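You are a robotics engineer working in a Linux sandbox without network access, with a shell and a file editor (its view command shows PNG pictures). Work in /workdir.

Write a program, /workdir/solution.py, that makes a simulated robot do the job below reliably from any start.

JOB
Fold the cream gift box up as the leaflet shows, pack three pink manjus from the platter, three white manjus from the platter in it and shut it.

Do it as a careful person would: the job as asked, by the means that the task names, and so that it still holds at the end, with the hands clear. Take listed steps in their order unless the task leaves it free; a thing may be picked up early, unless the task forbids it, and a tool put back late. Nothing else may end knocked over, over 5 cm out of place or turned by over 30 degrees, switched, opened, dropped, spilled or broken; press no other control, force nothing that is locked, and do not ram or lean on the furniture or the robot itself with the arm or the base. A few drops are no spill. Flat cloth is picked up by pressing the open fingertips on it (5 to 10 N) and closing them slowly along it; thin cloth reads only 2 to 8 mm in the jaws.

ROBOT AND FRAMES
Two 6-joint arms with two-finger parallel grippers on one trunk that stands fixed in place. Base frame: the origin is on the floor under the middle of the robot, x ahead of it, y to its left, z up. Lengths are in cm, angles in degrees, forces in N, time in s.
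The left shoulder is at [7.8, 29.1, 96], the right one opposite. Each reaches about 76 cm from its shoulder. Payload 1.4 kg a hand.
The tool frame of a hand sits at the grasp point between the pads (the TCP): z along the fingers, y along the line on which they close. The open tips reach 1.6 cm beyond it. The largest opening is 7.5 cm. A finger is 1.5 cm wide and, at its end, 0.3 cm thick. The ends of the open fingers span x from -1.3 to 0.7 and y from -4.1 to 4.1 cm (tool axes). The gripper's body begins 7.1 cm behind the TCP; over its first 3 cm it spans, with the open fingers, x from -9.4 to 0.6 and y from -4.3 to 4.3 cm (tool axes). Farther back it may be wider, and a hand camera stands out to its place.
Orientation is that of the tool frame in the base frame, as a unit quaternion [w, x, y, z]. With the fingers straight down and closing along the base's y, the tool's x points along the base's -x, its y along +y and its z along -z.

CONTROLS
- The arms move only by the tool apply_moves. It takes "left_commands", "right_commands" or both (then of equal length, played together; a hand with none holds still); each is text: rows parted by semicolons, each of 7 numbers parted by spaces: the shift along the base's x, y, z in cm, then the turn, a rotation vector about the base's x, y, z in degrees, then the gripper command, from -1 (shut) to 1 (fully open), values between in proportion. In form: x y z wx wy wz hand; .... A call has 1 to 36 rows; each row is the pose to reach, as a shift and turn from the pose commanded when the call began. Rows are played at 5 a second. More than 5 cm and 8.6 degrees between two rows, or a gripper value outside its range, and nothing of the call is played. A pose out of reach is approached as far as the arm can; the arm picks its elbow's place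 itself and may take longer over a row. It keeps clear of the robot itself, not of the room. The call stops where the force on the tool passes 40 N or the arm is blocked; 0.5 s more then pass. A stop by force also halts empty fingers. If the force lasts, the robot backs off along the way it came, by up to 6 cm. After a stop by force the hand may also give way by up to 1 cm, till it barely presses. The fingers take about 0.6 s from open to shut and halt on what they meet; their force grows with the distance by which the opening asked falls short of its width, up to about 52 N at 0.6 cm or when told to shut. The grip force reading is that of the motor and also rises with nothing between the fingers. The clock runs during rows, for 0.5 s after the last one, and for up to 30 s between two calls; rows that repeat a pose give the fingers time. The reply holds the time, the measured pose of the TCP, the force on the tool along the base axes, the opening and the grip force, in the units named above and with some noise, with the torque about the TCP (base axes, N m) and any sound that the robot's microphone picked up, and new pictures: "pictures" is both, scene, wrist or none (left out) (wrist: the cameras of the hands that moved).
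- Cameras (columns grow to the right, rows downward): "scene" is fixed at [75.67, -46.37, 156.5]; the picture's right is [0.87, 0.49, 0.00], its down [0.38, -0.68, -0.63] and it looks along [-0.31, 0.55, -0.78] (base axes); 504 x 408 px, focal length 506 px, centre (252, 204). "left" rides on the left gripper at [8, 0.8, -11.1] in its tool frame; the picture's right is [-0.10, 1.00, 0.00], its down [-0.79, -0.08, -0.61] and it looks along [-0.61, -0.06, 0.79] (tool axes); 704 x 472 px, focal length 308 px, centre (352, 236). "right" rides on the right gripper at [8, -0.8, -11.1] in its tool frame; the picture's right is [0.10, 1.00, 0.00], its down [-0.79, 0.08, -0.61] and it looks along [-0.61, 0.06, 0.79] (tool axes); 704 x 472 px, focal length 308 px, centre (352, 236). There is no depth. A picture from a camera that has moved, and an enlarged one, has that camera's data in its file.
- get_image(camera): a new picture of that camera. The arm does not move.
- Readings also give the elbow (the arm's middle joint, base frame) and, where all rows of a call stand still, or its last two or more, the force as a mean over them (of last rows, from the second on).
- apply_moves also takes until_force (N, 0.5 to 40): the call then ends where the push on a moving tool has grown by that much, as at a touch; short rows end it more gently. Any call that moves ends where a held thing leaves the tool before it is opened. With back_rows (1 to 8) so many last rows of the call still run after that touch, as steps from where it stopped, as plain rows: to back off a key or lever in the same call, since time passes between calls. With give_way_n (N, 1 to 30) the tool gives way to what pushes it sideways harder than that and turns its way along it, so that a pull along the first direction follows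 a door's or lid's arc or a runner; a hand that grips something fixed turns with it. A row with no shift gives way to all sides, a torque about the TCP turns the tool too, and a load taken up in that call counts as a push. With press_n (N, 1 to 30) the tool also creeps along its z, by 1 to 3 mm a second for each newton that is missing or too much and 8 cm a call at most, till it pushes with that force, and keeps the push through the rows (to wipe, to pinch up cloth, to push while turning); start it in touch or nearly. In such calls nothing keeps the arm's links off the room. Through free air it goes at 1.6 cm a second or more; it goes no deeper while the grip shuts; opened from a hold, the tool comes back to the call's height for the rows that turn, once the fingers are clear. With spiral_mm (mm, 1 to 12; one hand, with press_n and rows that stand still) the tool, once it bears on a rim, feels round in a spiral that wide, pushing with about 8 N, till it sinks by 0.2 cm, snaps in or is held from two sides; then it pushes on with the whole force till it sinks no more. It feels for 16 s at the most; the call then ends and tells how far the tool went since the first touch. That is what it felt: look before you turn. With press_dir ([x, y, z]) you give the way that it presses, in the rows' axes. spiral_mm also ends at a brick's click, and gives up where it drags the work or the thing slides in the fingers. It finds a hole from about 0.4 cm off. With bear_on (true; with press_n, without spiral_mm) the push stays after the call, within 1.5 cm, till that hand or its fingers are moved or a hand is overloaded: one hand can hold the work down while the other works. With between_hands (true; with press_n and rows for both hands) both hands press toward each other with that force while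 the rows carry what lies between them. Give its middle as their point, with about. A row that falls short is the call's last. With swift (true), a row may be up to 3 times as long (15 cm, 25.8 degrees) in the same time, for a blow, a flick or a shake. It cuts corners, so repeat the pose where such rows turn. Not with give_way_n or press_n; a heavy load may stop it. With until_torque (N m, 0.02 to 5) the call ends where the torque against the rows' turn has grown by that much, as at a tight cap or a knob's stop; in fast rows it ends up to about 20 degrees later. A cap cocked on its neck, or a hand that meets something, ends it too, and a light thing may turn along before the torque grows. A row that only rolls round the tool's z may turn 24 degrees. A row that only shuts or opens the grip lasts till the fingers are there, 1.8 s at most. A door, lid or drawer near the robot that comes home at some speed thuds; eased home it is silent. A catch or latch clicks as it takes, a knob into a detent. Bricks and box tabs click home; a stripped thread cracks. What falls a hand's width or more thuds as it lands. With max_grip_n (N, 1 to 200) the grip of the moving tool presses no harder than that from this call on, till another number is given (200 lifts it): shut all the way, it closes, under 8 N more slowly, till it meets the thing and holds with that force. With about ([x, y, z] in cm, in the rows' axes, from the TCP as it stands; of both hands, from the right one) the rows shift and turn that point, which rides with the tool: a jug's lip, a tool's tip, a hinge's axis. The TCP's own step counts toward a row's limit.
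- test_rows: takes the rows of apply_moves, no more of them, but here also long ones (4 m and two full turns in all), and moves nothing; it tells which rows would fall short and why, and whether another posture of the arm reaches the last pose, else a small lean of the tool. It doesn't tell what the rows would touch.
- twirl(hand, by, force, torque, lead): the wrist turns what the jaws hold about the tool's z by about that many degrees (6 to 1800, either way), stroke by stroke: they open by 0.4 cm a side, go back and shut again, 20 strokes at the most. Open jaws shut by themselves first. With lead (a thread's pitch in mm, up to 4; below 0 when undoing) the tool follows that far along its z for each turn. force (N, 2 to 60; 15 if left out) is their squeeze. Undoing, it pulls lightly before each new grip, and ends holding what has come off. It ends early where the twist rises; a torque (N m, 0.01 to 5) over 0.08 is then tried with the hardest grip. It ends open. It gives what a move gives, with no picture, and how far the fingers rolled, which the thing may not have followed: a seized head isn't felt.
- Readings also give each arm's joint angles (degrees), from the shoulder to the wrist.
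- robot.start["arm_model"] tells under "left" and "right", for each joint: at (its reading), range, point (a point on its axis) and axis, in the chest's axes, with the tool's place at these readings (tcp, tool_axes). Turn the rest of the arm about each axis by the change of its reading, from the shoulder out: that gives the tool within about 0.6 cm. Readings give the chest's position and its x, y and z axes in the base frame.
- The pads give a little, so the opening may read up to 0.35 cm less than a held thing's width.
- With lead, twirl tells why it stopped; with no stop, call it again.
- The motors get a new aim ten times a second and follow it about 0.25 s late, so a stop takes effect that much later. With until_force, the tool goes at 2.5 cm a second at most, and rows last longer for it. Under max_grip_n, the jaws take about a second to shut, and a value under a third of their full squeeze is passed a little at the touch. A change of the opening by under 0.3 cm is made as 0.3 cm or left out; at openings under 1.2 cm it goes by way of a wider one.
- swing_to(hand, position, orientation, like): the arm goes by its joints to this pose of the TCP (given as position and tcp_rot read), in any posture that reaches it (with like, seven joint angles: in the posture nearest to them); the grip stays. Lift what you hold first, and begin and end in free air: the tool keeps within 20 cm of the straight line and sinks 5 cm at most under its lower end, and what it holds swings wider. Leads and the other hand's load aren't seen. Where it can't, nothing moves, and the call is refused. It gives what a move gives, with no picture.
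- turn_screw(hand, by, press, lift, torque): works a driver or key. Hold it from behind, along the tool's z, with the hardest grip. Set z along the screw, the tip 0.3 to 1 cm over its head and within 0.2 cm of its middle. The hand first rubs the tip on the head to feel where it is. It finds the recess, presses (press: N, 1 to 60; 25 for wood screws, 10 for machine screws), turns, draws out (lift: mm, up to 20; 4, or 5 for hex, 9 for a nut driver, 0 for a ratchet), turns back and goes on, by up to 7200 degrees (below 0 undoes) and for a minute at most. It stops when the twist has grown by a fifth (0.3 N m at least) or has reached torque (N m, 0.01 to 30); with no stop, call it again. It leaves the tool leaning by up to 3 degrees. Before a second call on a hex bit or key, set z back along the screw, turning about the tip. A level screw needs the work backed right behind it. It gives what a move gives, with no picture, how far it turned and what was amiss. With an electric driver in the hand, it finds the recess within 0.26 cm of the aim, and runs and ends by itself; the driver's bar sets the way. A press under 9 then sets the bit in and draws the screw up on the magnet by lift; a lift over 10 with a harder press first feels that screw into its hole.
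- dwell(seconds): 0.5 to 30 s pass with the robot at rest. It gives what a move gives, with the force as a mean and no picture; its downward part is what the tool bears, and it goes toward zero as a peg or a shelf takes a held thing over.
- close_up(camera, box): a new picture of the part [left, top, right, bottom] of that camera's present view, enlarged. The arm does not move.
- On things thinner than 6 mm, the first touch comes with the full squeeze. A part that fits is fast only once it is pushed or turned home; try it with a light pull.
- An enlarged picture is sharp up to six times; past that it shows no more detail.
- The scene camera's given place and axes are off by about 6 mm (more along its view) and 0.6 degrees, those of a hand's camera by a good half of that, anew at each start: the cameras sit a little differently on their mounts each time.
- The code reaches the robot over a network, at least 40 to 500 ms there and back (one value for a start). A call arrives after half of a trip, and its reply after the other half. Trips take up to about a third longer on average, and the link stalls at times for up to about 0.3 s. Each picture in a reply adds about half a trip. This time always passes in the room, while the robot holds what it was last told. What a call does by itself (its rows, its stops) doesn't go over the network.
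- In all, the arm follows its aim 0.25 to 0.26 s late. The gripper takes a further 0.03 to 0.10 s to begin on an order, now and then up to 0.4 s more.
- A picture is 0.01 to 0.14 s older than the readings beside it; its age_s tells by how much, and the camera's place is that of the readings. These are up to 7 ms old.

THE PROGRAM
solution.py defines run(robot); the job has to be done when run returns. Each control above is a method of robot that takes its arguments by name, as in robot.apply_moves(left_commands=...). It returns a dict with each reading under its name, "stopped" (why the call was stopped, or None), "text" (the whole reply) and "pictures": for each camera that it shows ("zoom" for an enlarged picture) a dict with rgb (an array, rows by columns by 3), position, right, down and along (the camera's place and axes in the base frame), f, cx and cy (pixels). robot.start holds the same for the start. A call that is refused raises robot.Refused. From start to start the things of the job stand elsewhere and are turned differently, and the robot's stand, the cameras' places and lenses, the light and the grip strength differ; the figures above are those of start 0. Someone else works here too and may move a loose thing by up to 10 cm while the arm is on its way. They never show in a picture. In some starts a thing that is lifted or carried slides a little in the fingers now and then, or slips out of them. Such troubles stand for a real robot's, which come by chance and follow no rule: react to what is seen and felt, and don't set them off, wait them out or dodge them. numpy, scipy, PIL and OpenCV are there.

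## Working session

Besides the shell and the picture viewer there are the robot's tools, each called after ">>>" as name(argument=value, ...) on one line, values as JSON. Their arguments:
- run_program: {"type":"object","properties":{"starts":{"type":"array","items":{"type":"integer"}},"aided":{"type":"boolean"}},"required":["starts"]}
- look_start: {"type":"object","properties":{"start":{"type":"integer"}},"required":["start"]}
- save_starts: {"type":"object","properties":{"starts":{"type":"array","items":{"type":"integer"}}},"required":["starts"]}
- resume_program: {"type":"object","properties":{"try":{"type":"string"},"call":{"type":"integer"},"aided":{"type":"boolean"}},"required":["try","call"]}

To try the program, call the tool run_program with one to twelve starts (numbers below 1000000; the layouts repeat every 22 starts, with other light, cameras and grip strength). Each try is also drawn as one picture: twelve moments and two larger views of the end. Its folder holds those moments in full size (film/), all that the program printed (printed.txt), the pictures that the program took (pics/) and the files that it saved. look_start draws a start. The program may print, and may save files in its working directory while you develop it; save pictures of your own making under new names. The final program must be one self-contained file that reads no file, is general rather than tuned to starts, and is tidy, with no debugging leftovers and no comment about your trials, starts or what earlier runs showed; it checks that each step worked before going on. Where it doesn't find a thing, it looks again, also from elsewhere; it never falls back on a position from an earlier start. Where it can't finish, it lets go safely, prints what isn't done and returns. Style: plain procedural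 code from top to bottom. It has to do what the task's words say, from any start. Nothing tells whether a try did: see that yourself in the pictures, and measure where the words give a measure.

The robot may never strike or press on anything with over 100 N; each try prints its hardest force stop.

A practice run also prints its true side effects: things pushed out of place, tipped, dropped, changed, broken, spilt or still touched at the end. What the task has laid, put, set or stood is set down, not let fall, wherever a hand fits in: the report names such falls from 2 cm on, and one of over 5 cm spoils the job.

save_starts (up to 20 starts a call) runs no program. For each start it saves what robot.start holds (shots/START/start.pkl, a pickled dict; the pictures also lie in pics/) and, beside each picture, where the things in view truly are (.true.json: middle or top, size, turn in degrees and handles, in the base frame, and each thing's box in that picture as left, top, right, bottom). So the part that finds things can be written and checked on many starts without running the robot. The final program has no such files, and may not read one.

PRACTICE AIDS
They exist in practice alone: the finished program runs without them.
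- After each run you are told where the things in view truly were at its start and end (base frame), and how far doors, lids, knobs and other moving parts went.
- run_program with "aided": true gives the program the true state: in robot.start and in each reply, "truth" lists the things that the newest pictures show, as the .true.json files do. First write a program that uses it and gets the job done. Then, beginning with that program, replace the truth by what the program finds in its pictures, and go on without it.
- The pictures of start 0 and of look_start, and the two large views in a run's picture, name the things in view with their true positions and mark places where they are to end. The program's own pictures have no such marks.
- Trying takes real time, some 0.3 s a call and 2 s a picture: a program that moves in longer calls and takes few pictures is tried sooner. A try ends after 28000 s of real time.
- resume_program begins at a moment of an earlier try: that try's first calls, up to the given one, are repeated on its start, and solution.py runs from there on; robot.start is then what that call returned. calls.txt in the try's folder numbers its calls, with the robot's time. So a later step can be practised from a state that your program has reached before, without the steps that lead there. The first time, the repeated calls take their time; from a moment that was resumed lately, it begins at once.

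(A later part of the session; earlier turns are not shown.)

>>> resume_program(try="060_start0", call=282, aided=true)

```text
start 0: the program crashed; ended at 1009 s after 27 calls; force stops 0; side effects: bun box lid is still touched; picture: runs/064_start0/film.png
truly, at the start (base frame, cm): cream gift box middle [40.8, 15.8, 72.1], turned -46.0 degrees; pink manju middle [63.1, 0.9, 74.2], turned -45.0 degrees; cream gift box inside top [40.9, 16.0, 72.3], turned -46.0 degrees; pink manju middle [57.6, -4.6, 74.2], turned -45.0 degrees; pink manju middle [52.1, -10.1, 74.2], turned -45.0 degrees; white manju middle [57.8, -15.8, 74.2], turned -45.0 degrees; white manju middle [63.3, -10.2, 74.2], turned -45.0 degrees; white manju middle [68.8, -4.7, 74.2], turned -45.0 degrees; cream gift box left front ear middle [24.6, 17.9, 72.1], turned to -0.0 degrees (shut 90.0, open 0.0); cream gift box front wall middle [33.4, 8.8, 72.1], turned to -0.0 degrees (shut 90.0, open 0.0); cream gift box wall top middle [31.3, 6.8, 72.1], turned to -0.0 degrees (shut 90.0, open 0.0); cream gift box left side middle [32.0, 25.0, 72.1], turned to 0.0 degrees (shut 90.0, open 0.0); cream gift box inner wall middle [29.3, 4.8, 72.1], turned to -0.0 degrees (shut 90.0, open 0.0); cream gift box right front ear middle [42.2, -0.4, 72.1], turned to -0.0 degrees (shut 90.0, open 0.0); cream gift box left back ear middle [39.3, 32.1, 72.1], turned to 0.0 degrees (shut 90.0, open 0.0); cream gift box back wall middle [48.2, 22.9, 72.1], turned to -0.0 degrees (shut 90.0, open 0.0)
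truly, at the end (base frame, cm): cream gift box middle [37.3, 9.5, 72.1], turned -43.0 degrees; pink manju middle [63.1, 0.9, 74.2], turned -45.0 degrees; pink manju middle [57.6, -4.6, 74.2], turned -45.0 degrees; pink manju middle [52.1, -10.1, 74.2], turned -45.0 degrees; white manju middle [57.8, -15.8, 74.2], turned -45.0 degrees; white manju middle [63.3, -10.2, 74.2], turned -45.0 degrees; white manju middle [68.8, -4.7, 74.2], turned -45.0 degrees; cream gift box lid middle [37.8, 10.0, 79.0], turned to 75.3 degrees (shut 90.0, open 0.0); cream gift box lid flap middle [32.3, 4.1, 78.9], turned to 71.6 degrees (shut 90.0, open 0.0); cream gift box wall top middle [32.3, 4.2, 77.3], turned to 78.8 degrees (shut 90.0, open 0.0); cream gift box back wall middle [42.5, 15.1, 74.7], turned to 90.7 degrees (shut 90.0, open 0.0); cream gift box inner wall middle [32.6, 4.4, 74.9], turned to 100.2 degrees (shut 90.0, open 0.0); cream gift box right lid wing middle [44.3, 2.8, 77.2], turned to 90.7 degrees (shut 90.0, open 0.0); cream gift box front wall middle [32.1, 3.9, 74.7], turned to 89.6 degrees (shut 90.0, open 0.0); cream gift box left lid wing middle [30.2, 16.0, 77.2], turned to 93.5 degrees (shut 90.0, open 0.0); cream gift box right back ear middle [47.4, 9.6, 74.7], turned to 96.7 degrees (shut 90.0, open 0.0)
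truly, parts that move: cream gift box left front ear turns from 90 (shut) to 0 (open) degrees: -0 at the start, -0 to -0 on the way, -0 at the end; cream gift box front wall turns from 90 (shut) to 0 (open) degrees: -0 at the start, -0 to 90.5 on the way, 89.6 at the end; cream gift box wall top turns from 90 (shut) to 0 (open) degrees: -0 at the start, -0 to 78.8 on the way, 78.8 at the end; cream gift box left side turns from 90 (shut) to 0 (open) degrees: 0 at the start, 0 to 89.9 on the way, 89.9 at the end; cream gift box inner wall turns from 90 (shut) to 0 (open) degrees: -0 at the start, -0 to 100.2 on the way, 100.2 at the end; cream gift box right front ear turns from 90 (shut) to 0 (open) degrees: -0 at the start, -0 to 89.6 on the way, 89.6 at the end; cream gift box left back ear turns from 90 (shut) to 0 (open) degrees: 0 at the start, 0 to 96.1 on the way, 96.1 at the end; cream gift box back wall turns from 90 (shut) to 0 (open) degrees: -0 at the start, -0 to 90.7 on the way, 90.7 at the end
   sync [36.6  8.7] -45.0 ls90 lfe90 rfe90 lbe96 bw25 llw94 lf71 iw100 rs90 fw90 wt79 rbe98 rlw91
 > shut the lid l c1.2 leaflet1.3 p[ 2. 28. 10.] z[ 0.4 -0.1 -0.9] x[-0.9 -0.1 -0.4] r c1.1 robot1.1 p[ 2. -10.  7.] z[-0.2 0.6 -0.7] x[-1. -0.1 0.2] apart 1.7
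[285] seat R [1.58 -7.77 4.54] e[0.08 -0.38 -0.18] r1 F[0. -5. 14.] g1.87 fw=90 rbe=97 box[0.  0.1 0.1] -45 t0
[299] lid L [1.45 1.59 9.53] e[-0.04 -0.68 0.23] r2 F[-0. -1. 3.] g0.00 bw=91 l=57 box[-0.1  0.2  0.1] -45 t0
lid 57.89243999404088
[301] touch L [1.43 1.41 9.44] e[-0.06 -0.56 0.13] r2 F[0. 0. 2.] g0.00 R [1.61 -7.11 10.97] e[0.11 -0.06 -0.16] r0 F[1. -3. 1.] g0.00 fw=90 lf=74 box[-0.  -0.3  0.1] -45 t0
[302] tuck L [1.45 1.73 9.3 ] e[-0.05 -0.23 0. ] r1 F[-1. 0. 2.] g0.00 R [1.74 -5.16 9.79] e[0.24 0.11 -0.09] r1 F[-0. -2. 1.] g0.00 l=61 lf=97 box[-0.   0.7  0.1] -44 t0
[304] down L [1.44 1.35 7.95] e[-0.06 0.14 -0. ] r1 F[2. 2. 1.] g0.00 R [1.73 -5.7  7.14] e[0.23 0.25 0.06] r1 F[-0. -0. 2.] g0.00 l=72 lf=89 box[-0.1  1.2  0.1] -43 t0
[305] in L [1.41 1.29 7.81] e[-0.09 0.36 0.62] r1 F[2. 4. 8.] g0.00 R [1.56 -5.92 6.53] e[0.06 0.35 0.23] r1 F[1. -0. 2.] g0.00  box[-0.1  1.2  0.1] -43 t0
   sync [37.3  9.5] -43.0 ls90 lfe90 rfe90 lbe96 bw91 llw94 l75 lf72 iw100 rs90 fw90 wt79 rbe97 rlw91
Traceback (most recent call last):
  File "solution.py", line 1255, in run
    shut_lid()
    ~~~~~~~~^^
  File "solution.py", line 1236, in shut_lid
    if S['angle']['lf'] < 80 and not globals().get('DRY'): raise Trouble('flap outside')
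                                                           ^^^^^^^^^^^^^^^^^^^^^^^^^^^^^
<run_path>.Trouble: flap outside
```

```bash
cd /workdir; cat dev/f8.py; cat dev/e21.py; ls runs/064_start0/ runs/064_start0/pics
```

```text
def crease_back(last=60):
    states = [dict(base=a, bw=a) for a in np.linspace(0, last, 6)]
    options = []
    for h, sx, y, lean, out, flip in product(HANDS, (-1, 1), (-3, 0, 3), (0, 0.2, 0.4, 0.6, 0.8), (0,), (-1, 1)):
        name = 'ls' if sx < 0 else 'rs'
        path = leading(name, sx * 12.6, y, (-sx, lean), flip, states)
        for w in path[1:]:
            w['push'] = -3 * UP
        options.append((abs(y) / 6 + abs(lean - 0.4), h, [opened(path[0], 5), opened(path[0])] + path, (name,)))
    a = choose(options, 'crease the back')
    h, path = a['hand'], a['path']
    travel(h, path[0]['p'], path[0]['R'], 4.0)
    move(speed=1.0, hold=3, options=dict(max_grip_n=200), **{h: path[1:3]})
    move(speed=1.0, spin=3, **{h: path[3:]}); show('tilted', [h])
    call('dwell', seconds=6)
    move(speed=1.0, spin=3, hold=1, **{h: path[-2:1:-1]}); show('down', [h])
    move(speed=1.0, **{h: [path[1], way(), way(), path[0]]})
    S['angle']['bw'] = 0.5 * last
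    park(h)


def tucking(x, R, lid):
    """Waypoints of a fingertip that bends the flap in and goes down with it behind the front wall."""
    flap, path = S['angle']['lf'], []
    for l, lf, force in ((lid, flap - 30, 0), (lid, flap, 0), (lid, (flap + 112) / 2, 0.7), (lid, 112, 1.5), (70, 112, 1.5), (76, 108, 1.5)):
        p, P = on_panel('lf', x, 30.2, bw=90, l=l, lf=lf)
        p = p - 0.25 * P[:, 2]
        p[2] = max(p[2], TABLE + 6.3)
        path.append(way(p, R, 0.0, force * P[:, 2]))
    return path + [way(W(x, -10.5, 7.5), R, 0.0, np.zeros(3))]


def tuckers(h):
    options = []
    for x, pitch, slant, flip in product((0, 1.5, 3), (0.85, 1.1), (-0.3, 0, 0.3), (-1, 1)):
        R = leaning((slant, pitch, -1), (flip, 0, 0))
        seat = finger(R, UP, W(x, -6.7, 5.3), 1.8, -9 * UP)
        path = [way(seat['p'] + V(0, y, z), R, 1.8, np.zeros(3)) for y, z in ((-2.5, 2.5), (-0.1, 0.8))] + [seat]
        path += [dict(path[1], p=path[1]['p'] + V(0, -1, 0.4))] + [way(W(x, y, z), R, 0.0, np.zeros(3)) for y, z in ((-10.3, 6.3), (-10.8, 11))]
        options.append((abs(x) / 5 + abs(slant) * 2 + 1.1 - pitch, h, path + tucking(x, R, 60), ('fw', 'wt', 'iw', 'rfe', 'lfe')))
    return options


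def shut_lid():
    back, lid = S['angle']['bw'], S['angle'].get('l', 0)
    states = [dict(bw=a, l=b) for a, b in np.linspace((back, lid), (90, lid + 8), 2 + int(90 - back) // 10)]
    states += [dict(bw=90, l=a) for a in (*np.linspace(lid + 8, 56, 2 + int(abs(48 - lid)) // 10)[1:], 69, 76, 90)]
    options = []
    for x, pitch, lean, flip in product((0, 1.5, 3), (0, 0.2, 0.4, 0.6, 0.8), (0.15, 0.3, 0.5), (-1, 1)):
        path = []
        for state in states:
            total = state['bw'] + state['l']
            edge, P = on_panel('l', x, 27.25, **state)
            R = leaning((pitch * np.interp(total, [60, 150], [1, 0.6]), -np.interp(total, [30, 80, 130, 170], [lean, 0.55, 0.5, 0.3]), -1), (flip, 0, 0))
            p = touching(R, edge, P[:, 2], P[:, 1], np.interp(total, [20, 70, 115, 146], [0.5, 2.5, 3, 8] if lid < 20 else [7, 7, 7, 8]))[0]
            path.append(way(p, R, 0.0, np.interp(total, [150, 159, 166, 180], [1.3, 1.8, 4, 12]) * P[:, 2], **state))
        before = dict(path[0], p=path[0]['p'] + V(0, 2.5, 0), push=np.zeros(3))
        options.append((abs(x) / 10 + pitch + 2 * (0.5 - lean), 'left', [dict(before, p=before['p'] + 3 * UP), before] + path, ('l', 'lf')))
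    a, b = choose_pair(options, tuckers, 'shut the lid', lambda a, b: abs((a['path'][-1]['p'] - b['path'][-1]['p']) @ V(1, 0, 0)))
    k, tuck = b['hand'], b['path']
    travel(k, tuck[0]['p'], tuck[0]['R'], tuck[0]['gap'])
    move(speed=0.7, hold=1, **{k: tuck[1:3]}); show('seat', [k])
    h, path = a['hand'], a['path']
    travel(h, path[0]['p'], path[0]['R'], 0.0)
    move(speed=1.0, **{h: path[1:3]})
    for w in path[3:-3]:
        move(speed=0.7, hold=1, **{h: w})
        if (aim(h)[0] - pose(h)[0]) @ unit(w['push']) > 1.5: raise Trouble('the lid sticks')
    show('lid', [h])
    move(speed=0.7, **{k: tuck[3:6]})
    S['box'] = W(0, 0.3, 0), S['box'][1]
    x, y, z = (pose(h)[0] - W(0, 7.65, 5.5)) @ S['box'][1]
    lid = np.degrees(np.arctan2(-y, z)); print('lid', lid)
    tuck = tucking((tuck[2]['p'] - W(0, 0, 0)) @ V(1, 0, 0), tuck[2]['R'], lid)
    move(speed=0.5, **{k: tuck[:2]}); show('touch')
    move(speed=0.4, hold=1, **{k: tuck[2:4]}); show('tuck'); zoom(W(0, -3, 6), 60)
    move(speed=0.3, **{k: tuck[4], h: path[-3]}); show('down')
    move(speed=0.3, hold=1, **{k: tuck[5], h: path[-2]}); show('in'); zoom(W(0, -3, 6), 60)
    if (aim(h)[0] - pose(h)[0]) @ unit(path[-2]['push']) > 0.7: raise Trouble('the flap sticks')
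    move(speed=0.7, **{k: tuck[6]}); park(k); sync()
    if S['angle']['lf'] < 80 and not globals().get('DRY'): raise Trouble('flap outside')
    move(speed=0.5, hold=1, **{h: path[-1]}); show('lid', [h])
    move(hold=2, **{h: way(push=-20 * UP)}); show('press', [h]); sync()
    call('dwell', seconds=8)
    move(speed=0.5, **{h: [way(push=np.zeros(3)), way(aim(h)[0] + V(0, 1, 3))]}); show('off', [h])
    call('dwell', seconds=30); sync()
    zoom(W(0, -3, 6), 60)
def run(robot):
    resume(robot,'051',320); dev_things(); h='left'
    p,R=aim('right'); move(speed=1.0,right=[way(p+V(1,-2,3)),way(p+V(8,-4,8))]); park('right')
    move(speed=0.5, **{h: way(R=leaning((0.15,-0.05,-1),(-1,0,0)))}); show('turn',[h])
    for f in (10,18,26,32):
        move(hold=3, **{h: way(push=-f * UP)}); show('press', [h])
    sync(); call('dwell',seconds=20)
    move(speed=0.5, **{h: [way(push=np.zeros(3)), way(aim(h)[0] + V(2,2,5))]}); show('off', [h]); sync()
runs/064_start0/:
calls.txt
film
film.png
pics
printed.txt
solution.py
state_283.pkl
state_284.pkl
state_285.pkl
state_286.pkl
state_287.pkl
state_288.pkl
state_289.pkl
state_290.pkl
state_291.pkl
state_292.pkl
state_293.pkl
state_294.pkl
state_295.pkl
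state_296.pkl
state_297.pkl
state_298.pkl
state_299.pkl
state_300.pkl
state_301.pkl
state_302.pkl
state_303.pkl
state_304.pkl
state_305.pkl
state_306.pkl
state_307.pkl
state_308.pkl
state_309.pkl

runs/064_start0/pics:
335_scene.json
335_scene.png
336_scene.json
336_scene.png
356_zoom.json
356_zoom.png
360_zoom.json
360_zoom.png
363_scene.json
363_scene.png
```

```bash
cd /workdir; cat dev/core.py dev/body.py dev/model.py dev/boxfk.py
```

```text
import re
from functools import lru_cache
from itertools import product

import numpy as np
import cv2
from scipy.ndimage import map_coordinates
from scipy.optimize import least_squares
from scipy.spatial.distance import cdist
from scipy.spatial.transform import Rotation

HANDS = ('left', 'right')
OTHER = {'left': 'right', 'right': 'left'}
SIDE = {'left': 1, 'right': -1}
TABLE = 72.0
JOINTS = [0, 1, 3, 4, 5, 6]
CHEST = np.array([0.0, 0.0, 96.0])
LAG = np.array([0.33, 0.8, 0.45, 0.35, 0.45, 0.3])
GIVE = np.degrees(1 / np.array([80.0, 80.0, 80.0, 10.0, 10.0, 10.0]))
MASSES = np.triu(np.ones((6, 6)))[:, 1:] * [0.137, 0.098, 0.044, 0.039, 0.088]
MASS_PLACES = (np.eye(6)[1:] + np.eye(6)[[2, 3, 3, 4, 5]]) / 2
TIP = np.array([0.0, 0.0, 1.6])
UP = np.array([0.0, 0.0, 1.0])
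SKEW = np.cross(np.eye(3), np.eye(3)[:, None]).reshape(3, 9)
S = {}


class Trouble(Exception):
    """A step that could not be done."""


# ---------------------------------------------------------------- geometry

def unit(v):
    v = np.array(v, float)
    return v / np.sqrt(dot(v, v))[..., None]


def dot(a, b):
    return (a * b).sum(-1)


def cross(a, b):
    return apply(skew(a), b)


def skew(v):
    return (v @ SKEW).reshape(*v.shape[:-1], 3, 3)


def apply(R, v):
    return (R @ np.asarray(v, float)[..., None])[..., 0]


def turn(v):
    """Rotation matrices of rotation vectors in degrees."""
    v = np.radians(v)
    K, a = skew(v), np.sqrt(dot(v, v) + 1e-16)[..., None, None]
    return np.eye(3) + np.sin(a) / a * K + 2 * (np.sin(a / 2) / a) ** 2 * K @ K


def rotvec(R):
    v = np.array([R[2, 1] - R[1, 2], R[0, 2] - R[2, 0], R[1, 0] - R[0, 1]]) / 2
    sine, cosine = np.sqrt(v @ v), (R[0, 0] + R[1, 1] + R[2, 2] - 1) / 2
    if cosine < -0.9:
        return np.degrees(Rotation.from_matrix(R).as_rotvec())
    return np.degrees(v * np.arctan2(sine, cosine) / max(sine, 1e-15))


def frame(z, x):
    """Tool axes from the fingers' direction and a hint for its x axis."""
    z = unit(z)
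    x = unit(x - z * dot(z, x)[..., None])
    return np.stack([x, cross(z, x), z + 0 * x], -1)


# ---------------------------------------------------------------- arm model

def chain(h, q):
    """Nominal TCP, tool axes, joint points and joint axes at one or many sets of angles."""
    m = S['arm'][h]
    R = turn(m['axis'] * (q - m['at'])[..., None])
    for j in range(1, 6):
        R[..., j, :, :] = R[..., j - 1, :, :] @ R[..., j, :, :]
    links = apply(R, np.diff(m['point'], axis=0, append=[m['tcp']]))
    ends = CHEST + m['point'][0] + np.cumsum(links, -2)
    return ends[..., 5, :], R[..., 5, :, :] @ m['axes'], ends - links, apply(R, m['axis'])


def gravity_torques(O, P, A):
    centres = MASS_PLACES @ P
    centres[..., 4, :] += 4 * O[..., 2]
    return cross(A, MASSES @ centres - MASSES.sum(1)[:, None] * P)[..., 2] * -1


def true_chain(h, q, cal=None):
    """As chain, with the joint offsets, the sag and the mounting found by calibration."""
    c = S['cal'][h] if cal is None else cal
    T, O, P, A = chain(h, q + c[0:6] + c[6:12] * gravity_torques(*chain(h, q)[1:]))
    R, pivot = turn(c[12:15]), np.array([40.0, 15.0, 72.0])
    shift = pivot + c[15:18] - R @ pivot
    return (T + O @ c[18:21]) @ R.T + shift, R @ O, P @ R.T + shift, A @ R.T


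def solve(h, p, R, q, model=true_chain, rounds=40):
    """Joint angles for a TCP pose, and how far they fall short of it."""
    lo, hi = S['arm'][h]['range']
    for _ in range(rounds):
        T, O, P, A = model(h, q)
        e = np.r_[p - T, 20 * np.radians(rotvec(R @ O.T))]
        if np.abs(e).max() < 0.005:
            break
        J = np.r_[cross(A, T - P).T, 20 * A.T]
        d = np.degrees(np.linalg.solve(J.T @ J + 0.3 * np.eye(6), J.T @ e))
        q = np.clip(q + d * min(1, 25 / np.abs(d).max()), lo + 1.5, hi - 1.5)
    return q, np.abs(e).max()


def reading(h):
    r = S['reply']
    w, x, y, z = r[h + '_tcp_rot']
    return np.array(r[h + '_position'], float), Rotation.from_quat([x, y, z, w]).as_matrix()


def joints(h):
    """Measured joint angles, with the play of the first joint taken off."""
    q = np.array(S['reply'][h + '_joint angles'])[JOINTS]
    q[0] -= 0.16 * np.tanh((S['sent'][h][0] - q[0]) / 0.1)
    return q


def pose(h):
    """Where the middle between the fingertips truly is, and the tool's axes."""
    T, O = true_chain(h, joints(h))[:2]
    return T + O @ TIP, O


# ---------------------------------------------------------------- motion

def begin(robot):
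    S.update(robot=robot, reply=robot.start, arm={}, cal={}, sent={}, command={}, aim={}, grip={}, lag={}, push={}, mount={}, things={}, angle={})
    for h in HANDS:
        m = robot.start['arm_model'][h]
        part = {k: np.array(m[k], float)[JOINTS] for k in ('at', 'point', 'axis', 'range')}
        S['arm'][h] = dict(at=part['at'], point=part['point'], axis=unit(part['axis']),
                           range=part['range'].T, tcp=np.array(m['tcp']),
                           axes=Rotation.from_matrix(np.array(m['tool_axes']).T).as_matrix())
        S['cal'][h] = CAL_MEAN.copy()
        S['grip'][h] = 7.5
        restart(h)


def restart(h):
    """Take the measured pose as the commanded one, as the robot does at a stop."""
    S['sent'][h] = np.array(S['reply'][h + '_joint angles'])[JOINTS]
    S['command'][h] = chain(h, S['sent'][h])[:2]
    S['aim'][h] = S['sent'][h].copy()
    S['lag'][h], S['push'][h] = np.zeros(6), np.zeros(3)


def call(name, **arguments):
    reply = getattr(S['robot'], name)(**arguments)
    if 'left_position' in reply:
        S['reply'] = reply
    return reply


def aim(h):
    """The fingertip pose that the hand was last sent to."""
    T, O = true_chain(h, S['aim'][h])[:2]
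    return T + O @ TIP, O


def way(p=None, R=None, gap=None, push=None, **angle):
    """A waypoint: fingertip place, tool axes, opening and a force to exert. None keeps the last."""
    return dict(p=None if p is None else np.array(p, float), R=R, gap=gap, push=push, angle=angle)


def plan(paths, speed=3.0, spin=6.0):
    """Rows of joint angles, opening and force that lead through the waypoints of each hand."""
    rows = {h: [] for h in paths}
    last = {h: (*aim(h), S['grip'][h], S['push'][h], S['aim'][h]) for h in paths}
    for i in range(max(len(v) for v in paths.values())):
        goal, n = {}, 1
        for h, path in paths.items():
            w = path[i] if i < len(path) else way()
            goal[h] = [old if w[k] is None else w[k] for k, old in zip(('p', 'R', 'gap', 'push'), last[h])]
            n = max(n, np.linalg.norm(goal[h][0] - last[h][0]) / speed,
                    np.linalg.norm(rotvec(goal[h][1] @ last[h][1].T)) / spin,
                    np.linalg.norm(np.subtract(goal[h][3], last[h][3])) / 2.0)
        n = int(np.ceil(n - 1e-3))
        for h in paths:
            p0, R0, gap0, push0, q = last[h]
            p1, R1, gap1, push1 = goal[h]
            for f in np.arange(1, n + 1) / n:
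                R = turn(f * rotvec(R1 @ R0.T)) @ R0
                q, short = solve(h, p0 + f * (p1 - p0) - R @ TIP, R, q)
                if short > 0.3:
                    raise Trouble('the %s hand cannot reach %s' % (h, np.round(p1, 1)))
                rows[h].append((q, gap0 + f * (gap1 - gap0), push0 + f * (np.array(push1) - push0)))
            last[h] = (p1, R1, gap1, np.array(push1, float), q)
    return rows


def led(h, q, push):
    """The joint angles to ask for so that the soft joints exert a force at q."""
    T, O, P, A = chain(h, q)
    lo, hi = S['arm'][h]['range']
    torque = apply(cross(A, (T + O @ TIP)[..., None, :] - P), push) / 100
    return np.clip(q + torque * (GIVE + S['cal'][h][6:12]), lo + 1.1, hi - 1.1)


def play(rows, hold=0, **options):
    """Send planned rows, leading each joint by its friction and by the force it is to exert."""
    rows = {h: r + r[-1:] * hold for h, r in rows.items()}
    for first in range(0, len(next(iter(rows.values()))), 36):
        commands, states = {}, {}
        for h in rows:
            lines, (p0, R0), states[h] = [], S['command'][h], []
            for q, gap, push in rows[h][first:first + 36]:
                S['lag'][h] = np.clip(S['lag'][h] + 4 * (q - S['aim'][h]), -LAG, LAG)
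                S['sent'][h], S['aim'][h], S['grip'][h], S['push'][h] = led(h, q, push) + S['lag'][h], q, gap, push
                S['command'][h] = p, R = chain(h, S['sent'][h])[:2]
                states[h].append({k: S[k][h] for k in ('sent', 'aim', 'grip', 'push', 'command')})
                lines.append(' '.join('%.3f' % v for v in (*(p - p0), *rotvec(R @ R0.T), np.clip(gap / 3.75 - 1, -1, 1))))
            commands[h + '_commands'] = '; '.join(lines)
        reply = call('apply_moves', pictures='none', **commands, **options)
        short = re.search(r'out of reach[^:]*: rows? (\d+)', reply['text'])
        for h in rows:
            if reply['stopped']:
                restart(h)
            elif short:
                for k, value in states[h][int(short.group(1)) - 1].items():
                    S[k][h] = value
        if reply['stopped'] or short:
            raise Trouble('the move ended early: %s' % (reply['stopped'] or 'out of reach'))


def move(speed=3.0, spin=6.0, hold=0, options=None, **paths):
    play(plan({h: w if isinstance(w, list) else [w] for h, w in paths.items()}, speed, spin), hold, **(options or {}))


# ---------------------------------------------------------------- calibration
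# joint offsets, sag per N m, base turn and shift, tool shift, camera turn and shift
CAL_MEAN = np.r_[np.zeros(6), 0, 0.05, 0.03, 0.52, 0.6, 0, 0, -0.9, 0, 0, 0, 0.3, np.zeros(9)]
CAL_SPREAD = np.r_[1, 1, 1, 1.5, 1.5, 4, 1e-3, 0.02, 0.04, 0.1, 0.3, 1e-3, [0.6] * 3, [0.8] * 3, [0.1] * 3, [0.35] * 3, [0.35] * 3]


def camera_pose(h, q, cal=None):
    c = S['cal'][h] if cal is None else cal
    T, O = true_chain(h, q, c)[:2]
    R, t = S['mount'][h]
    return O @ turn(c[21:24]) @ R, T + O @ (t + c[24:27])

# ---------------------------------------------------------------- the hand as balls (x, [y,] z, radius in tool axes)
FINGER = np.array([(0.45, 1.45, 0.11), (-0.4, 1.45, 0.11), (0.3, 0, 0.25), (-1.7, 0, 0.25), (0.25, -1.3, 0.37),
                   (-1.3, -1.3, 0.37), (-2.8, -1.3, 0.37), (0, -3, 0.7), (-2, -3, 0.7), (-3.9, -3, 0.7),
                   (-0.5, -5.9, 1.2), (-2.5, -5.5, 1.2), (-4.5, -5.1, 1.2), (-6.5, -5.7, 1.1), (-8.5, -6.2, 1.0)])
HAND = np.array([(x, s * r, z, r) for s in (1, -1) for x, z, r in FINGER]
                + [(x, y, -8.2, 1.3) for x in (-0.5, -3, -5.7, -8.3) for y in (-3.2, -1.1, 1.1, 3.2)]
                + [(-4.4, 0, z, 3.0) for z in (-11, -14, -17, -20)] + [(-7.8, 0, -10.3, 1.4)]
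                + [(x, y, -8.2, 1.0) for x in (-1.5, -7.3) for y in (-4.7, 4.7)]
                + [(x, 0, -12.3, 0.8) for x in (0, 2, 4, 6)] + [(8.7, 0, -12.2, 1.9)])
ON_FINGER = np.arange(len(HAND) + 6) < 2 * len(FINGER)
SLIDE = np.outer(np.sign(HAND[:, 1]) * (1 * ON_FINGER[:-6] - (np.abs(HAND[:, 1]) > 4.5)), [0, 0.5, 0])
MARGIN = np.r_[np.where(HAND[:, 2] < -10.5, 1.0, 1.8), [1.0] * 6]
RADII = np.r_[HAND[:, 3], 3.8, 4.0, 4.5, 4.5, 5, 5]
BULK = [10, 14, 25, 29, 30, 33, 42, 45, 47, 49, 56, 59, 60, 61, 63]


def balls(h, q, gap, model=true_chain):
    """Centres of the balls that make up the hand and the forearm."""
    T, O, P, _ = model(h, q)
    local = HAND[:, :3] + np.asarray(gap)[..., None, None] * SLIDE
    wrist, z = P[..., 4, :], O[..., 2]
    motor = wrist + 2 * unit(cross(z, cross(wrist - P[..., 5, :], z)))
    forearm = P[..., 3:4, :] + np.linspace(0, 1, 5)[:, None] * (P[..., 2:3, :] - P[..., 3:4, :])
    return np.concatenate([T[..., None, :] + local @ O.swapaxes(-1, -2), motor[..., None, :], forearm], -2)


def box_distance(points, half):
    d = np.maximum(np.abs(points) - half, 0)
    return np.sqrt(dot(d, d))
import numpy as np
# name: (parent, hinge point, hinge axis, outline) in flat blank coordinates
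def mirror(P): return [(-x,y) for x,y in P][::-1]
EAR=[(10.45,7.35),(15.0,7.35),(15.0,11.25),(14.0,13.2),(10.45,13.2)]
WING=[(9.75,13.35),(10.55,13.65),(11.75,14.55),(13.05,16.3),(13.95,18.15),(13.95,24.75),(9.75,26.35)]
PANELS={
 'base':(None,(0,7.65),(-1,0),[(-10.15,-7.65),(10.15,-7.65),(10.15,7.65),(-10.15,7.65)]),
 'rs':('base',(10.15,0),(0,-1),[(10.15,-7.35),(15.2,-7.35),(15.2,7.35),(10.15,7.35)]),
 'ls':('base',(-10.15,0),(0,1),mirror([(10.15,-7.35),(15.2,-7.35),(15.2,7.35),(10.15,7.35)])),
 'rbe':('rs',(0,7.33),(1,0),EAR),
 'lbe':('ls',(0,7.33),(1,0),mirror(EAR)),
 'rfe':('rs',(0,-7.33),(-1,0),[(x,-y) for x,y in EAR][::-1]),
 'lfe':('ls',(0,-7.33),(-1,0),[(-x,-y) for x,y in EAR]),
 'fw':('base',(0,-7.65),(-1,0),[(-10.25,-12.75),(10.25,-12.75),(10.25,-7.65),(-10.25,-7.65)]),
 'wt':('fw',(0,-12.75),(-1,0),[(-9.85,-13.44),(9.85,-13.44),(9.85,-12.75),(-9.85,-12.75)]),
 'iw':('wt',(0,-13.44),(-1,0),[(-9.55,-18.22),(-7.2,-18.22),(-7.2,-18.52),(-3.95,-18.52),(-3.95,-18.22),(3.95,-18.22),(3.95,-18.52),(7.2,-18.52),(7.2,-18.22),(9.55,-18.22),(9.85,-13.44),(-9.85,-13.44)]),
 'bw':('base',(0,7.65),(1,0),[(-10.15,7.65),(10.15,7.65),(10.15,12.78),(-10.15,12.78)]),
 'l':('bw',(0,12.78),(1,0),[(-9.75,12.78),(9.75,12.78),(9.75,27.1),(-9.75,27.1)]),
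 'rlw':('l',(9.75,0),(0,-1),WING),
 'llw':('l',(-9.75,0),(0,1),mirror(WING)),
 'lf':('l',(0,27.1),(1,0),[(-9.2,27.1),(9.2,27.1),(8.05,31.35),(-8.05,31.35)]),
}
SLOTS=[[(3.75,-7.15),(7.4,-7.15),(7.4,-6.69),(3.75,-6.69)],[(-3.75,-7.15),(-7.4,-7.15),(-7.4,-6.69),(-3.75,-6.69)]]

# ---------------------------------------------------------------- the box
MIDDLES = {name: np.r_[(np.min(v[3], 0) + np.max(v[3], 0)) / 2, 0.15] for name, v in PANELS.items()}
HALVES = np.array([np.r_[np.ptp(v[3], axis=0) / 2, 0.15] for v in PANELS.values()])


def panel_poses(angle):
    """For each panel, the turn and shift that take its flat place to its folded one (box frame)."""
    poses = {}
    for name, (parent, point, axis, _) in PANELS.items():
        R, t = poses.get(parent, (np.eye(3), np.zeros(3)))
        hinge, Rh = np.array([*point, 0.15]), turn(np.array([*axis, 0.0]) * angle.get(name, 0.0))
        poses[name] = R @ Rh, t + R @ (hinge - Rh @ hinge)
    return poses


def on_panel(name, x, y, **changes):
    """A point in the middle of the card and the panel's axes, in the base frame."""
    R, t = panel_poses({**S['angle'], **changes})[name]
    o, B = S['box']
    return o + B @ (R @ [x, y, 0.15] + t), B @ R


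def touching(R, edge, normal, outward, depth):
    """Fingertip place at which the shut fingers, reaching over a panel's edge by depth, touch its face; and where they do."""
    tips = np.array([(x, y, 0) for x in (0.6, -0.55) for y in (0.22, -0.22)]) @ R.T
    rays = np.array([(x, y, -1) for x in (0, -0.9) for y in (0.175, -0.175)]) @ R.T
    sunk = -depth - (tips @ outward).min()
    length = np.clip(-(tips @ outward + sunk) / np.maximum(rays @ outward, 1e-3), 0, 4)
    corners = np.r_[tips, tips + length[:, None] * rays]
    first = corners[np.argmax(corners @ normal)]
    p = edge + sunk * outward - (0.15 + first @ normal) * normal
    return p, p + first
```

```bash
cd /workdir; cat dev/room.py dev/devlib.py dev/cal0.py dev/why.py dev/dry.py
```

```text
# ---------------------------------------------------------------- finding room
BAR = np.array([(4, 0, 83.9), (12, 42, 2.4)])
WHY = [0]


def radial(h, p):
    return unit((p - [6, SIDE[h] * 30, 0]) * [1, 1, 0])


def tool(h, p, pitch, side=0, roll=0):
    """Tool axes pitched away from the shoulder, leant sideways and rolled."""
    r = radial(h, p)
    return turn(side * r) @ turn(-pitch * cross(UP, r)) @ frame(-UP, -r) @ turn(np.multiply.outer(roll, UP))


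def rough_posture(h, p, R):
    """Joint angles for fingertip poses by the arm's plain geometry, or None where it is too short."""
    wrist, z = p + R @ [-4.4, 0, -18.3], R[..., 2]
    r = radial(h, wrist)
    across = cross(UP, r)
    link = unit(z - across * dot(z, across)[..., None])
    d = wrist - 7.4 * link - [6, SIDE[h] * 30, 96] - 2 * r
    cosine = (dot(d, d) - 26.4 ** 2 - 25.2 ** 2) / (2 * 26.4 * 25.2)
    if np.abs(cosine).max() > 0.985:
        return None
    bend = np.arccos(cosine)
    shoulder = np.arctan2(dot(d, r), d[..., 2]) - np.arctan2(25.2 * np.sin(bend), 26.4 + 25.2 * cosine)
    pitch = np.arctan2(dot(link, r), link[..., 2]) % (2 * np.pi)
    axis = cross(link, across)
    q = np.stack([-SIDE[h] * np.arctan2(r[..., 1], r[..., 0]), shoulder, bend + 0.24, pitch - shoulder - bend - 0.24,
                  np.arccos(-SIDE[h] * dot(z, across)),
                  -SIDE[h] * np.arctan2(dot(R[..., 1], axis), -dot(R[..., 0], axis))], -1)
    return np.degrees(q) - S['cal'][h][:6]


def posture(h, p, R, spare=5.0):
    """Joint angles for fingertip poses, or None where one of them is out of reach."""
    lo, hi = S['arm'][h]['range']
    q = rough_posture(h, p, R)
    if q is None or np.any(q < lo - 5) or np.any(q > hi + 5):
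        return None
    T, O = true_chain(h, q)[:2]
    q = rough_posture(h, 2 * p - T - O @ TIP, R @ O.swapaxes(-1, -2) @ R)
    return q if q is not None and np.all(q > lo + spare) and np.all(q < hi - spare) else None


@lru_cache(maxsize=512)
def slabs(angles):
    """Axes and middles of the panels in the box frame."""
    poses = panel_poses(dict(angles))
    return np.array([R for R, _ in poses.values()]), np.array([t + R @ MIDDLES[k] for k, (R, t) in poses.items()])


def clearance(h, q, gap, angles=({},), touch=(), push=None):
    """The room that the arm has to the robot, the table and the things on it at each posture; and its balls."""
    true, asked = balls(h, q, gap), balls(h, q if push is None else led(h, q, push), gap, chain)
    free = {False: -RADII, True: 99 * ON_FINGER - RADII}
    room = {'robot': np.minimum(box_distance(asked - BAR[0], BAR[1]) - MARGIN, box_distance(true - BAR[0], BAR[1]) - 0.5) - RADII,
            'post': (box_distance(asked - [6, SIDE[h] * 30, 91], [1.5, 1.5, 5]) - 5.2 - RADII)[:, :-2],
            'table': true[..., 2] - TABLE + free['table' in touch]}
    for name, (centre, axes, half) in S['things'].items():
        room[name] = box_distance((true - centre) @ axes, half) + free[name in touch]
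    room = {name: r.min(-1) for name, r in room.items()}
    if 'box' in S:
        o, B = S['box']
        R, t = map(np.array, zip(*[slabs(tuple({**S['angle'], **angle}.items())) for angle in angles]))
        away = box_distance((((true - o) @ B)[:, None] - t[:, :, None]) @ R, HALVES[:, None]) - RADII
        flat = (R[..., 2, 2] > 0.99) & (t[..., 2] < 0.5) & ('table' in touch)
        away += 99 * (flat | [name in touch for name in PANELS])[..., None] * ON_FINGER
        room.update(zip(PANELS, away.min(-1).T))
    WHY[0] = min((r.min(), k) for k, r in room.items())
    return np.min(list(room.values()), 0), np.array([true, asked])


def apart(a, b, some=slice(None)):
    """The room between two arms, for each posture of the second."""
    a, b, r = a[:, :, some], b[:, :, some], RADII[some]
    gaps = [(cdist(b[i].reshape(-1, 3), a[i].reshape(-1, 3)) - np.tile(r, a.shape[1])).min(1) for i in (0, 1)]
    return (np.minimum(gaps[0] - 0.7, gaps[1] - 1.5).reshape(-1, len(r)) - r).min(1)


def rate(h, path, touch):
    """The least room along a path, and the balls that the arm fills on it."""
    q = posture(h, np.array([w['p'] for w in path]), np.array([w['R'] for w in path]))
    if q is None:
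        return -99.0, None
    push = np.array([np.zeros(3) if w['push'] is None else w['push'] for w in path])
    room, filled = clearance(h, q, [w['gap'] for w in path], [w['angle'] for w in path], touch, push)
    return room.min(), filled


def ranked(options, enough=1.5, keep=200):
    """Options (cost, hand, path, what may be touched) that have room, best first by room less cost."""
    found = []
    for cost, h, path, touch in sorted(options, key=lambda o: o[0]):
        room, filled = rate(h, path, touch)
        if room > -0.3:
            found.append(dict(cost=cost, hand=h, path=path, room=min(room, enough), balls=filled, why=WHY[0]))
        if len(found) >= keep:
            break
    return sorted(found, key=lambda o: o['cost'] - o['room'])


def choose(options, what):
    found = ranked(options)
    if not found:
        raise Trouble('no room to ' + what)
    debug(what, found[0])
    return found[0]


def choose_pair(options, helpers, what, extra=lambda a, b: 0.0):
    """The best working path together with a place for the other hand."""
    best, support = (-99.0,), {}
    for a in ranked(options):
        h = OTHER[a['hand']]
        if h not in support:
            support[h] = ranked(helpers(h), keep=600)
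        if a['room'] - a['cost'] <= best[0] or not support[h]:
            continue
        bounds = apart(a['balls'][:, ::-3], np.stack([b['balls'][:, -2] for b in support[h]], 1), BULK)
        for b, bound in zip(support[h], bounds):
            room, cost = min(a['room'], b['room']), a['cost'] + b['cost']
            if bound > -0.3 and min(room, bound) - cost > best[0] and min(room, bound) - cost - extra(a, b) > best[0]:
                room = min(room, apart(a['balls'], b['balls'][:, -3:]).min())
                if room > -0.3:
                    best = max(best, (room - cost - extra(a, b), a, b), key=lambda o: o[0])
    if len(best) == 1:
        raise Trouble('no room to ' + what)
    debug(what, *best[1:])
    return best[1:]


def joint_rows(h, stops, gap):
    """Rows that lead through the given joint angles."""
    rows = []
    for a, b in zip(stops, stops[1:]):
        marks = [chain(h, a + f * (b - a)) for f in np.linspace(0, 1, 5)]
        steps = max(max(np.linalg.norm(u[0] - v[0]) / 3.0, np.linalg.norm(rotvec(u[1] @ v[1].T)) / 6.0)
                    for u, v in zip(marks, marks[1:]))
        n = max(1, int(np.ceil(4 * steps)))
        rows += [(a + f * (b - a), gap, np.zeros(3)) for f in np.arange(1, n + 1) / n]
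    return rows


def exact(h, p, R):
    q = posture(h, p, R, spare=2.0)
    if q is not None:
        q, short = solve(h, p - R @ TIP, R, q)
        if short < 0.1:
            return q
    return None


def travel(h, p, R, gap=None):
    """Bring a hand through free air to a fingertip pose."""
    gap = S['grip'][h] if gap is None else gap
    start, goal, k = S['aim'][h], exact(h, p, R), OTHER[h]
    if goal is None:
        raise Trouble('the %s hand cannot reach %s' % (h, np.round(p, 1)))
    other = clearance(k, S['aim'][k][None], S['grip'][k], push=S['push'][k])[1]

    def raised(point, axes, height):
        rise = max(0.0, TABLE + height - point[2])
        found = (exact(h, point + rise * UP - back * rise * radial(h, point), axes) for back in (0.0, 0.5, 1.0))
        return [q for q in found if q is not None][:1]

    best = -99.0, None
    for via, height in product(([], [exact(h, *parked(h))]), (0, 8, 12, 17, 23)):
        rows = joint_rows(h, [start] + raised(*aim(h), height) + via + raised(p, R, height) + [goal], gap)
        room, filled = clearance(h, np.array([start] + [row[0] for row in rows]), gap)
        room, steps = np.minimum(room, apart(other, filled)), 0.4 * np.arange(len(room))
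        score = (room - np.minimum(2.0, np.minimum(room[0] + steps, room[-1] + steps[::-1]))).min()
        best = max(best, (score, rows), key=lambda o: o[0])
        if score > -0.2:
            break
    if best[0] < -0.2: print('   travel score', h, round(best[0], 1))
    play({h: best[1]})


def parked(h):
    p = np.array([28.0, 48.0 if h == 'left' else -32.0, 88.0])
    return p, tool(h, p, 15)


def park(*hands):
    for h in hands:
        travel(h, *parked(h))

# ======== dev helpers
import pickle, os
from PIL import Image
np.set_printoptions(precision=2, suppress=True, linewidth=200)
D={'n':0,'T':{},'log':[]}
_call=call
def note(r):
    t=r.get('truth')
    if t:
        for x in t:
            k=x['name'].replace('cream gift box','').strip() or 'box'
            if 'now' in x: k=''.join(w[0] for w in k.split())
            D['T'][k]=dict(x,n=D['n'])
        D['manju']=[x for x in t if 'manju' in x['name']]
def call(name,**k):
    r=_call(name,**k); D['n']+=1; note(r)
    if name not in ('close_up','get_image'):
        for l in r['text'].split('\n'):
            if l and not l.startswith(('clock','left_','right_','chest','left joints allow','right joints allow','stops so far')): print('   #',D['n'],l[:260])
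        D['log'].append(({h:S['sent'][h].copy() for h in HANDS},{a:b for a,b in r.items() if a not in('pictures','text','truth')}))
    D['meas']={h:np.array(S['reply'][h+'_joint angles'])[JOINTS] for h in HANDS}; D['name']=name
    try: pickle.dump(({a:b for a,b in S.items() if a not in('robot','reply')},{a:b for a,b in D.items() if a!='log'}),open('state_%d.pkl'%D['n'],'wb'))
    except Exception as e: print('pickle',e)
    return r
def resume(robot,run,n):
    D['shown']={}
    import glob
    a,b=pickle.load(open(glob.glob('/workdir/runs/%s*/'%run)[0]+'state_%d.pkl'%n,'rb')); S.update(a); D.update(b); S['robot']=robot; S['reply']=robot.start; D['fresh']=1; globals().get('DRY') or note(robot.start); S.setdefault('angle',{}); S.setdefault('things',{}); [m.update(axis=np.array(m['axis'])) for m in S['arm'].values()]; S.setdefault('push',{h:np.zeros(3) for h in HANDS})
def tbox():
    b=D['T']['box']; return np.array([b['centre'][0],b['centre'][1],72.0]),turn([0,0,b['yaw']])
def angles():
    return ' '.join(f"{k}={v['now']:.0f}" for k,v in D['T'].items() if 'now' in v and v['n']==D['n'] and abs(v['now']-D.setdefault('shown',{}).get(k,0))>0.9 and not D['shown'].update({k:v['now']}))
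def show(tag='',hands=HANDS):
    r=S['reply']; o,B=S.get('box') or tbox(); s=f"[{D['n']}] {tag}"
    for h in hands:
        p,R=pose(h); a,Ra=aim(h)
        s+=f" {h[0].upper()} {B.T@(p-o)} e{(B.T@(p-a)).round(2)} r{np.linalg.norm(rotvec(R@Ra.T)):.0f} F{(B.T@r[h+'_contact_force']).round(0)} g{r[h+'_finger_gap']:.2f}"
    b=D['T'].get('box')
    print(s.replace('  ',' ').replace('[ ','['),angles(),(f"box{(B.T@(np.array(b['centre'])-o)).round(1)} {b['yaw']:.0f} t{b['tilt']}" if b and b['n']==D['n'] else ''))
def debug(what,*os):
    B=S['box'][1]; o=S['box'][0]
    print(' >',what,*[f"{a['hand'][0]} c{a['cost']:.1f} {a['why'][1]}{a['why'][0]:.1f} p{(B.T@(a['path'][0]['p']-o)).round(0)} z{(B.T@a['path'][0]['R'][:,2]).round(1)} x{(B.T@a['path'][0]['R'][:,0]).round(1)}".replace('  ',' ') for a in os],f"apart {apart(os[0]['balls'],os[1]['balls']).min():.1f}" if len(os)>1 else '') if VERBOSE else 0
VERBOSE=True

def solve_any(h,p,R):
    return solve(h,p-R@TIP,R,S['arm'][h]['at'].copy(),rounds=80)
def dev_calibrate():
    o,B=tbox(); S['box']=(o,B); top=o+[0,0,0.3]
    move(left=way([31,aim('left')[0][1]+4,93],tool('left',[31,20,0],15)),right=way(*parked('right')))
    for h in HANDS:
        V=[];M=[]
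        for pitch,side,roll,dx,dy in ((10,0,0,0,0),(30,20,45,-4,0),(45,0,0,3,3),(30,-20,-45,0,-3),(20,10,-10,5,0)):
            tg=o+B@[dx,dy-(4 if h=='right' else 0),0]; R=tool(h,tg,pitch,side,roll); p=tg+[0,0,10]
            d=R@unit([-0.35,0,0.93]); cam=R@[8,0,-12.7]; p=tg+d*(10+cam[2])/d[2]-cam
            while solve_any(h,p+3*radial(h,p),R)[1]>0.1: p=p-radial(h,p)
            move(hold=1,**{h:way(p,R)}); pic=call('get_image',camera=h)['pictures'][h]
            Rc,tc=given(pic); T,O=chain(h,np.array(S['reply'][h+'_joint angles'])[JOINTS])[:2]; M.append(np.r_[rotvec(O.T@Rc),O.T@(tc-T)])
            Rc,tc,e,ok=fit(pic,B.T@Rc,B.T@(tc-top),ranges=(40,30,20,20,12,8,5,3,3))
            if (np.abs(e)<1).mean()>0.7: V.append((joints(h),pic,B@Rc,top+B@tc))
        m=np.mean(M,0); S['mount'][h]=(turn(m[:3]),m[3:]); f,tp=calibrate(h,V)
        print(h,len(V),f[31:].reshape(-1,6).std(0),f[27:31],S['cal'][h])
        move(**{h:way(*parked(h))})
    call('get_image',camera='scene')
def W(x,y,z): o,B=S['box']; return o+B@[x,y,z]
def V(x,y,z): return S['box'][1]@np.array([x,y,z],float)
def zoom(p,w=50):
    c=S['scene']; u=project(c,*given(c),p); hh=w*408/504; u=np.clip(u,[w,hh],[504-w,408-hh])
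    return call('close_up',camera='scene',box=[int(u[0]-w),int(u[1]-hh),int(u[0]+w),int(u[1]+hh)])
def cs(a): return np.cos(np.radians(a)),np.sin(np.radians(a))
def wzoom(h,w=70):
    pic=S['scene']; R,t=S['mount'][h]; u=project(dict(f=308.4,cx=352,cy=236),R,t,np.array([0.,0,1.6])); hh=w*472/704
    return call('close_up',camera=h,box=[int(u[0]-w),int(u[1]-hh),int(u[0]+w),int(u[1]+hh)])
from collections import Counter
_ranked=ranked
def ranked(options, enough=1.5, keep=200):
    out=_ranked(options, enough, keep)
    if not out or globals().get('WHYALL'):
        c=Counter(); best={}
        for cost,h,path,touch in options[:600]:
            WHY[0]=(0,'reach'); r,_=rate(h,path,touch); k=h[0]+':'+WHY[0][1]; c[k]+=1; best[k]=max(best.get(k,-99),r)
        print('   why',len(out),'of',len(options),*[f'{k} n{n} {best[k]:.1f};' for k,n in c.most_common(6)])
    return out
"""dry run: python3 dry.py [start]  (solution.py with a perfect kinematic robot)"""
import sys,os,pickle,json,numpy as np,types
os.makedirs('/tmp/dry',exist_ok=True); os.chdir('/tmp/dry')
G={}; exec(compile(open('/workdir/solution.py').read(),'solution.py','exec'),G); S=G['S']
k=int(sys.argv[1]) if len(sys.argv)>1 else 0
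st=pickle.load(open(f'/workdir/shots/{k}/start.pkl','rb'))
st['truth']=sum([json.load(open(f'/workdir/shots/{k}/pics/000_{c}.true.json'))['things'] for c in ('scene',)],[])
class Fake:
    start=st; Refused=RuntimeError
    def reply(s):
        r={a:b for a,b in st.items() if a not in('truth',)}; r['text']=''
        for h in G['HANDS']:
            q=S['aim'][h]; r[h+'_joint angles']=list(np.insert(q,2,0)); r[h+'_finger_gap']=S['grip'][h]
        return r
    def __getattr__(s,n): return lambda **k: s.reply()
if '-v' not in sys.argv: G['show']=lambda *a,**k:None
G['DRY']=True; G['zoom']=G['wzoom']=lambda *a,**k:None
G['run'](Fake()); print('dry ok',G['D']['n'])
```

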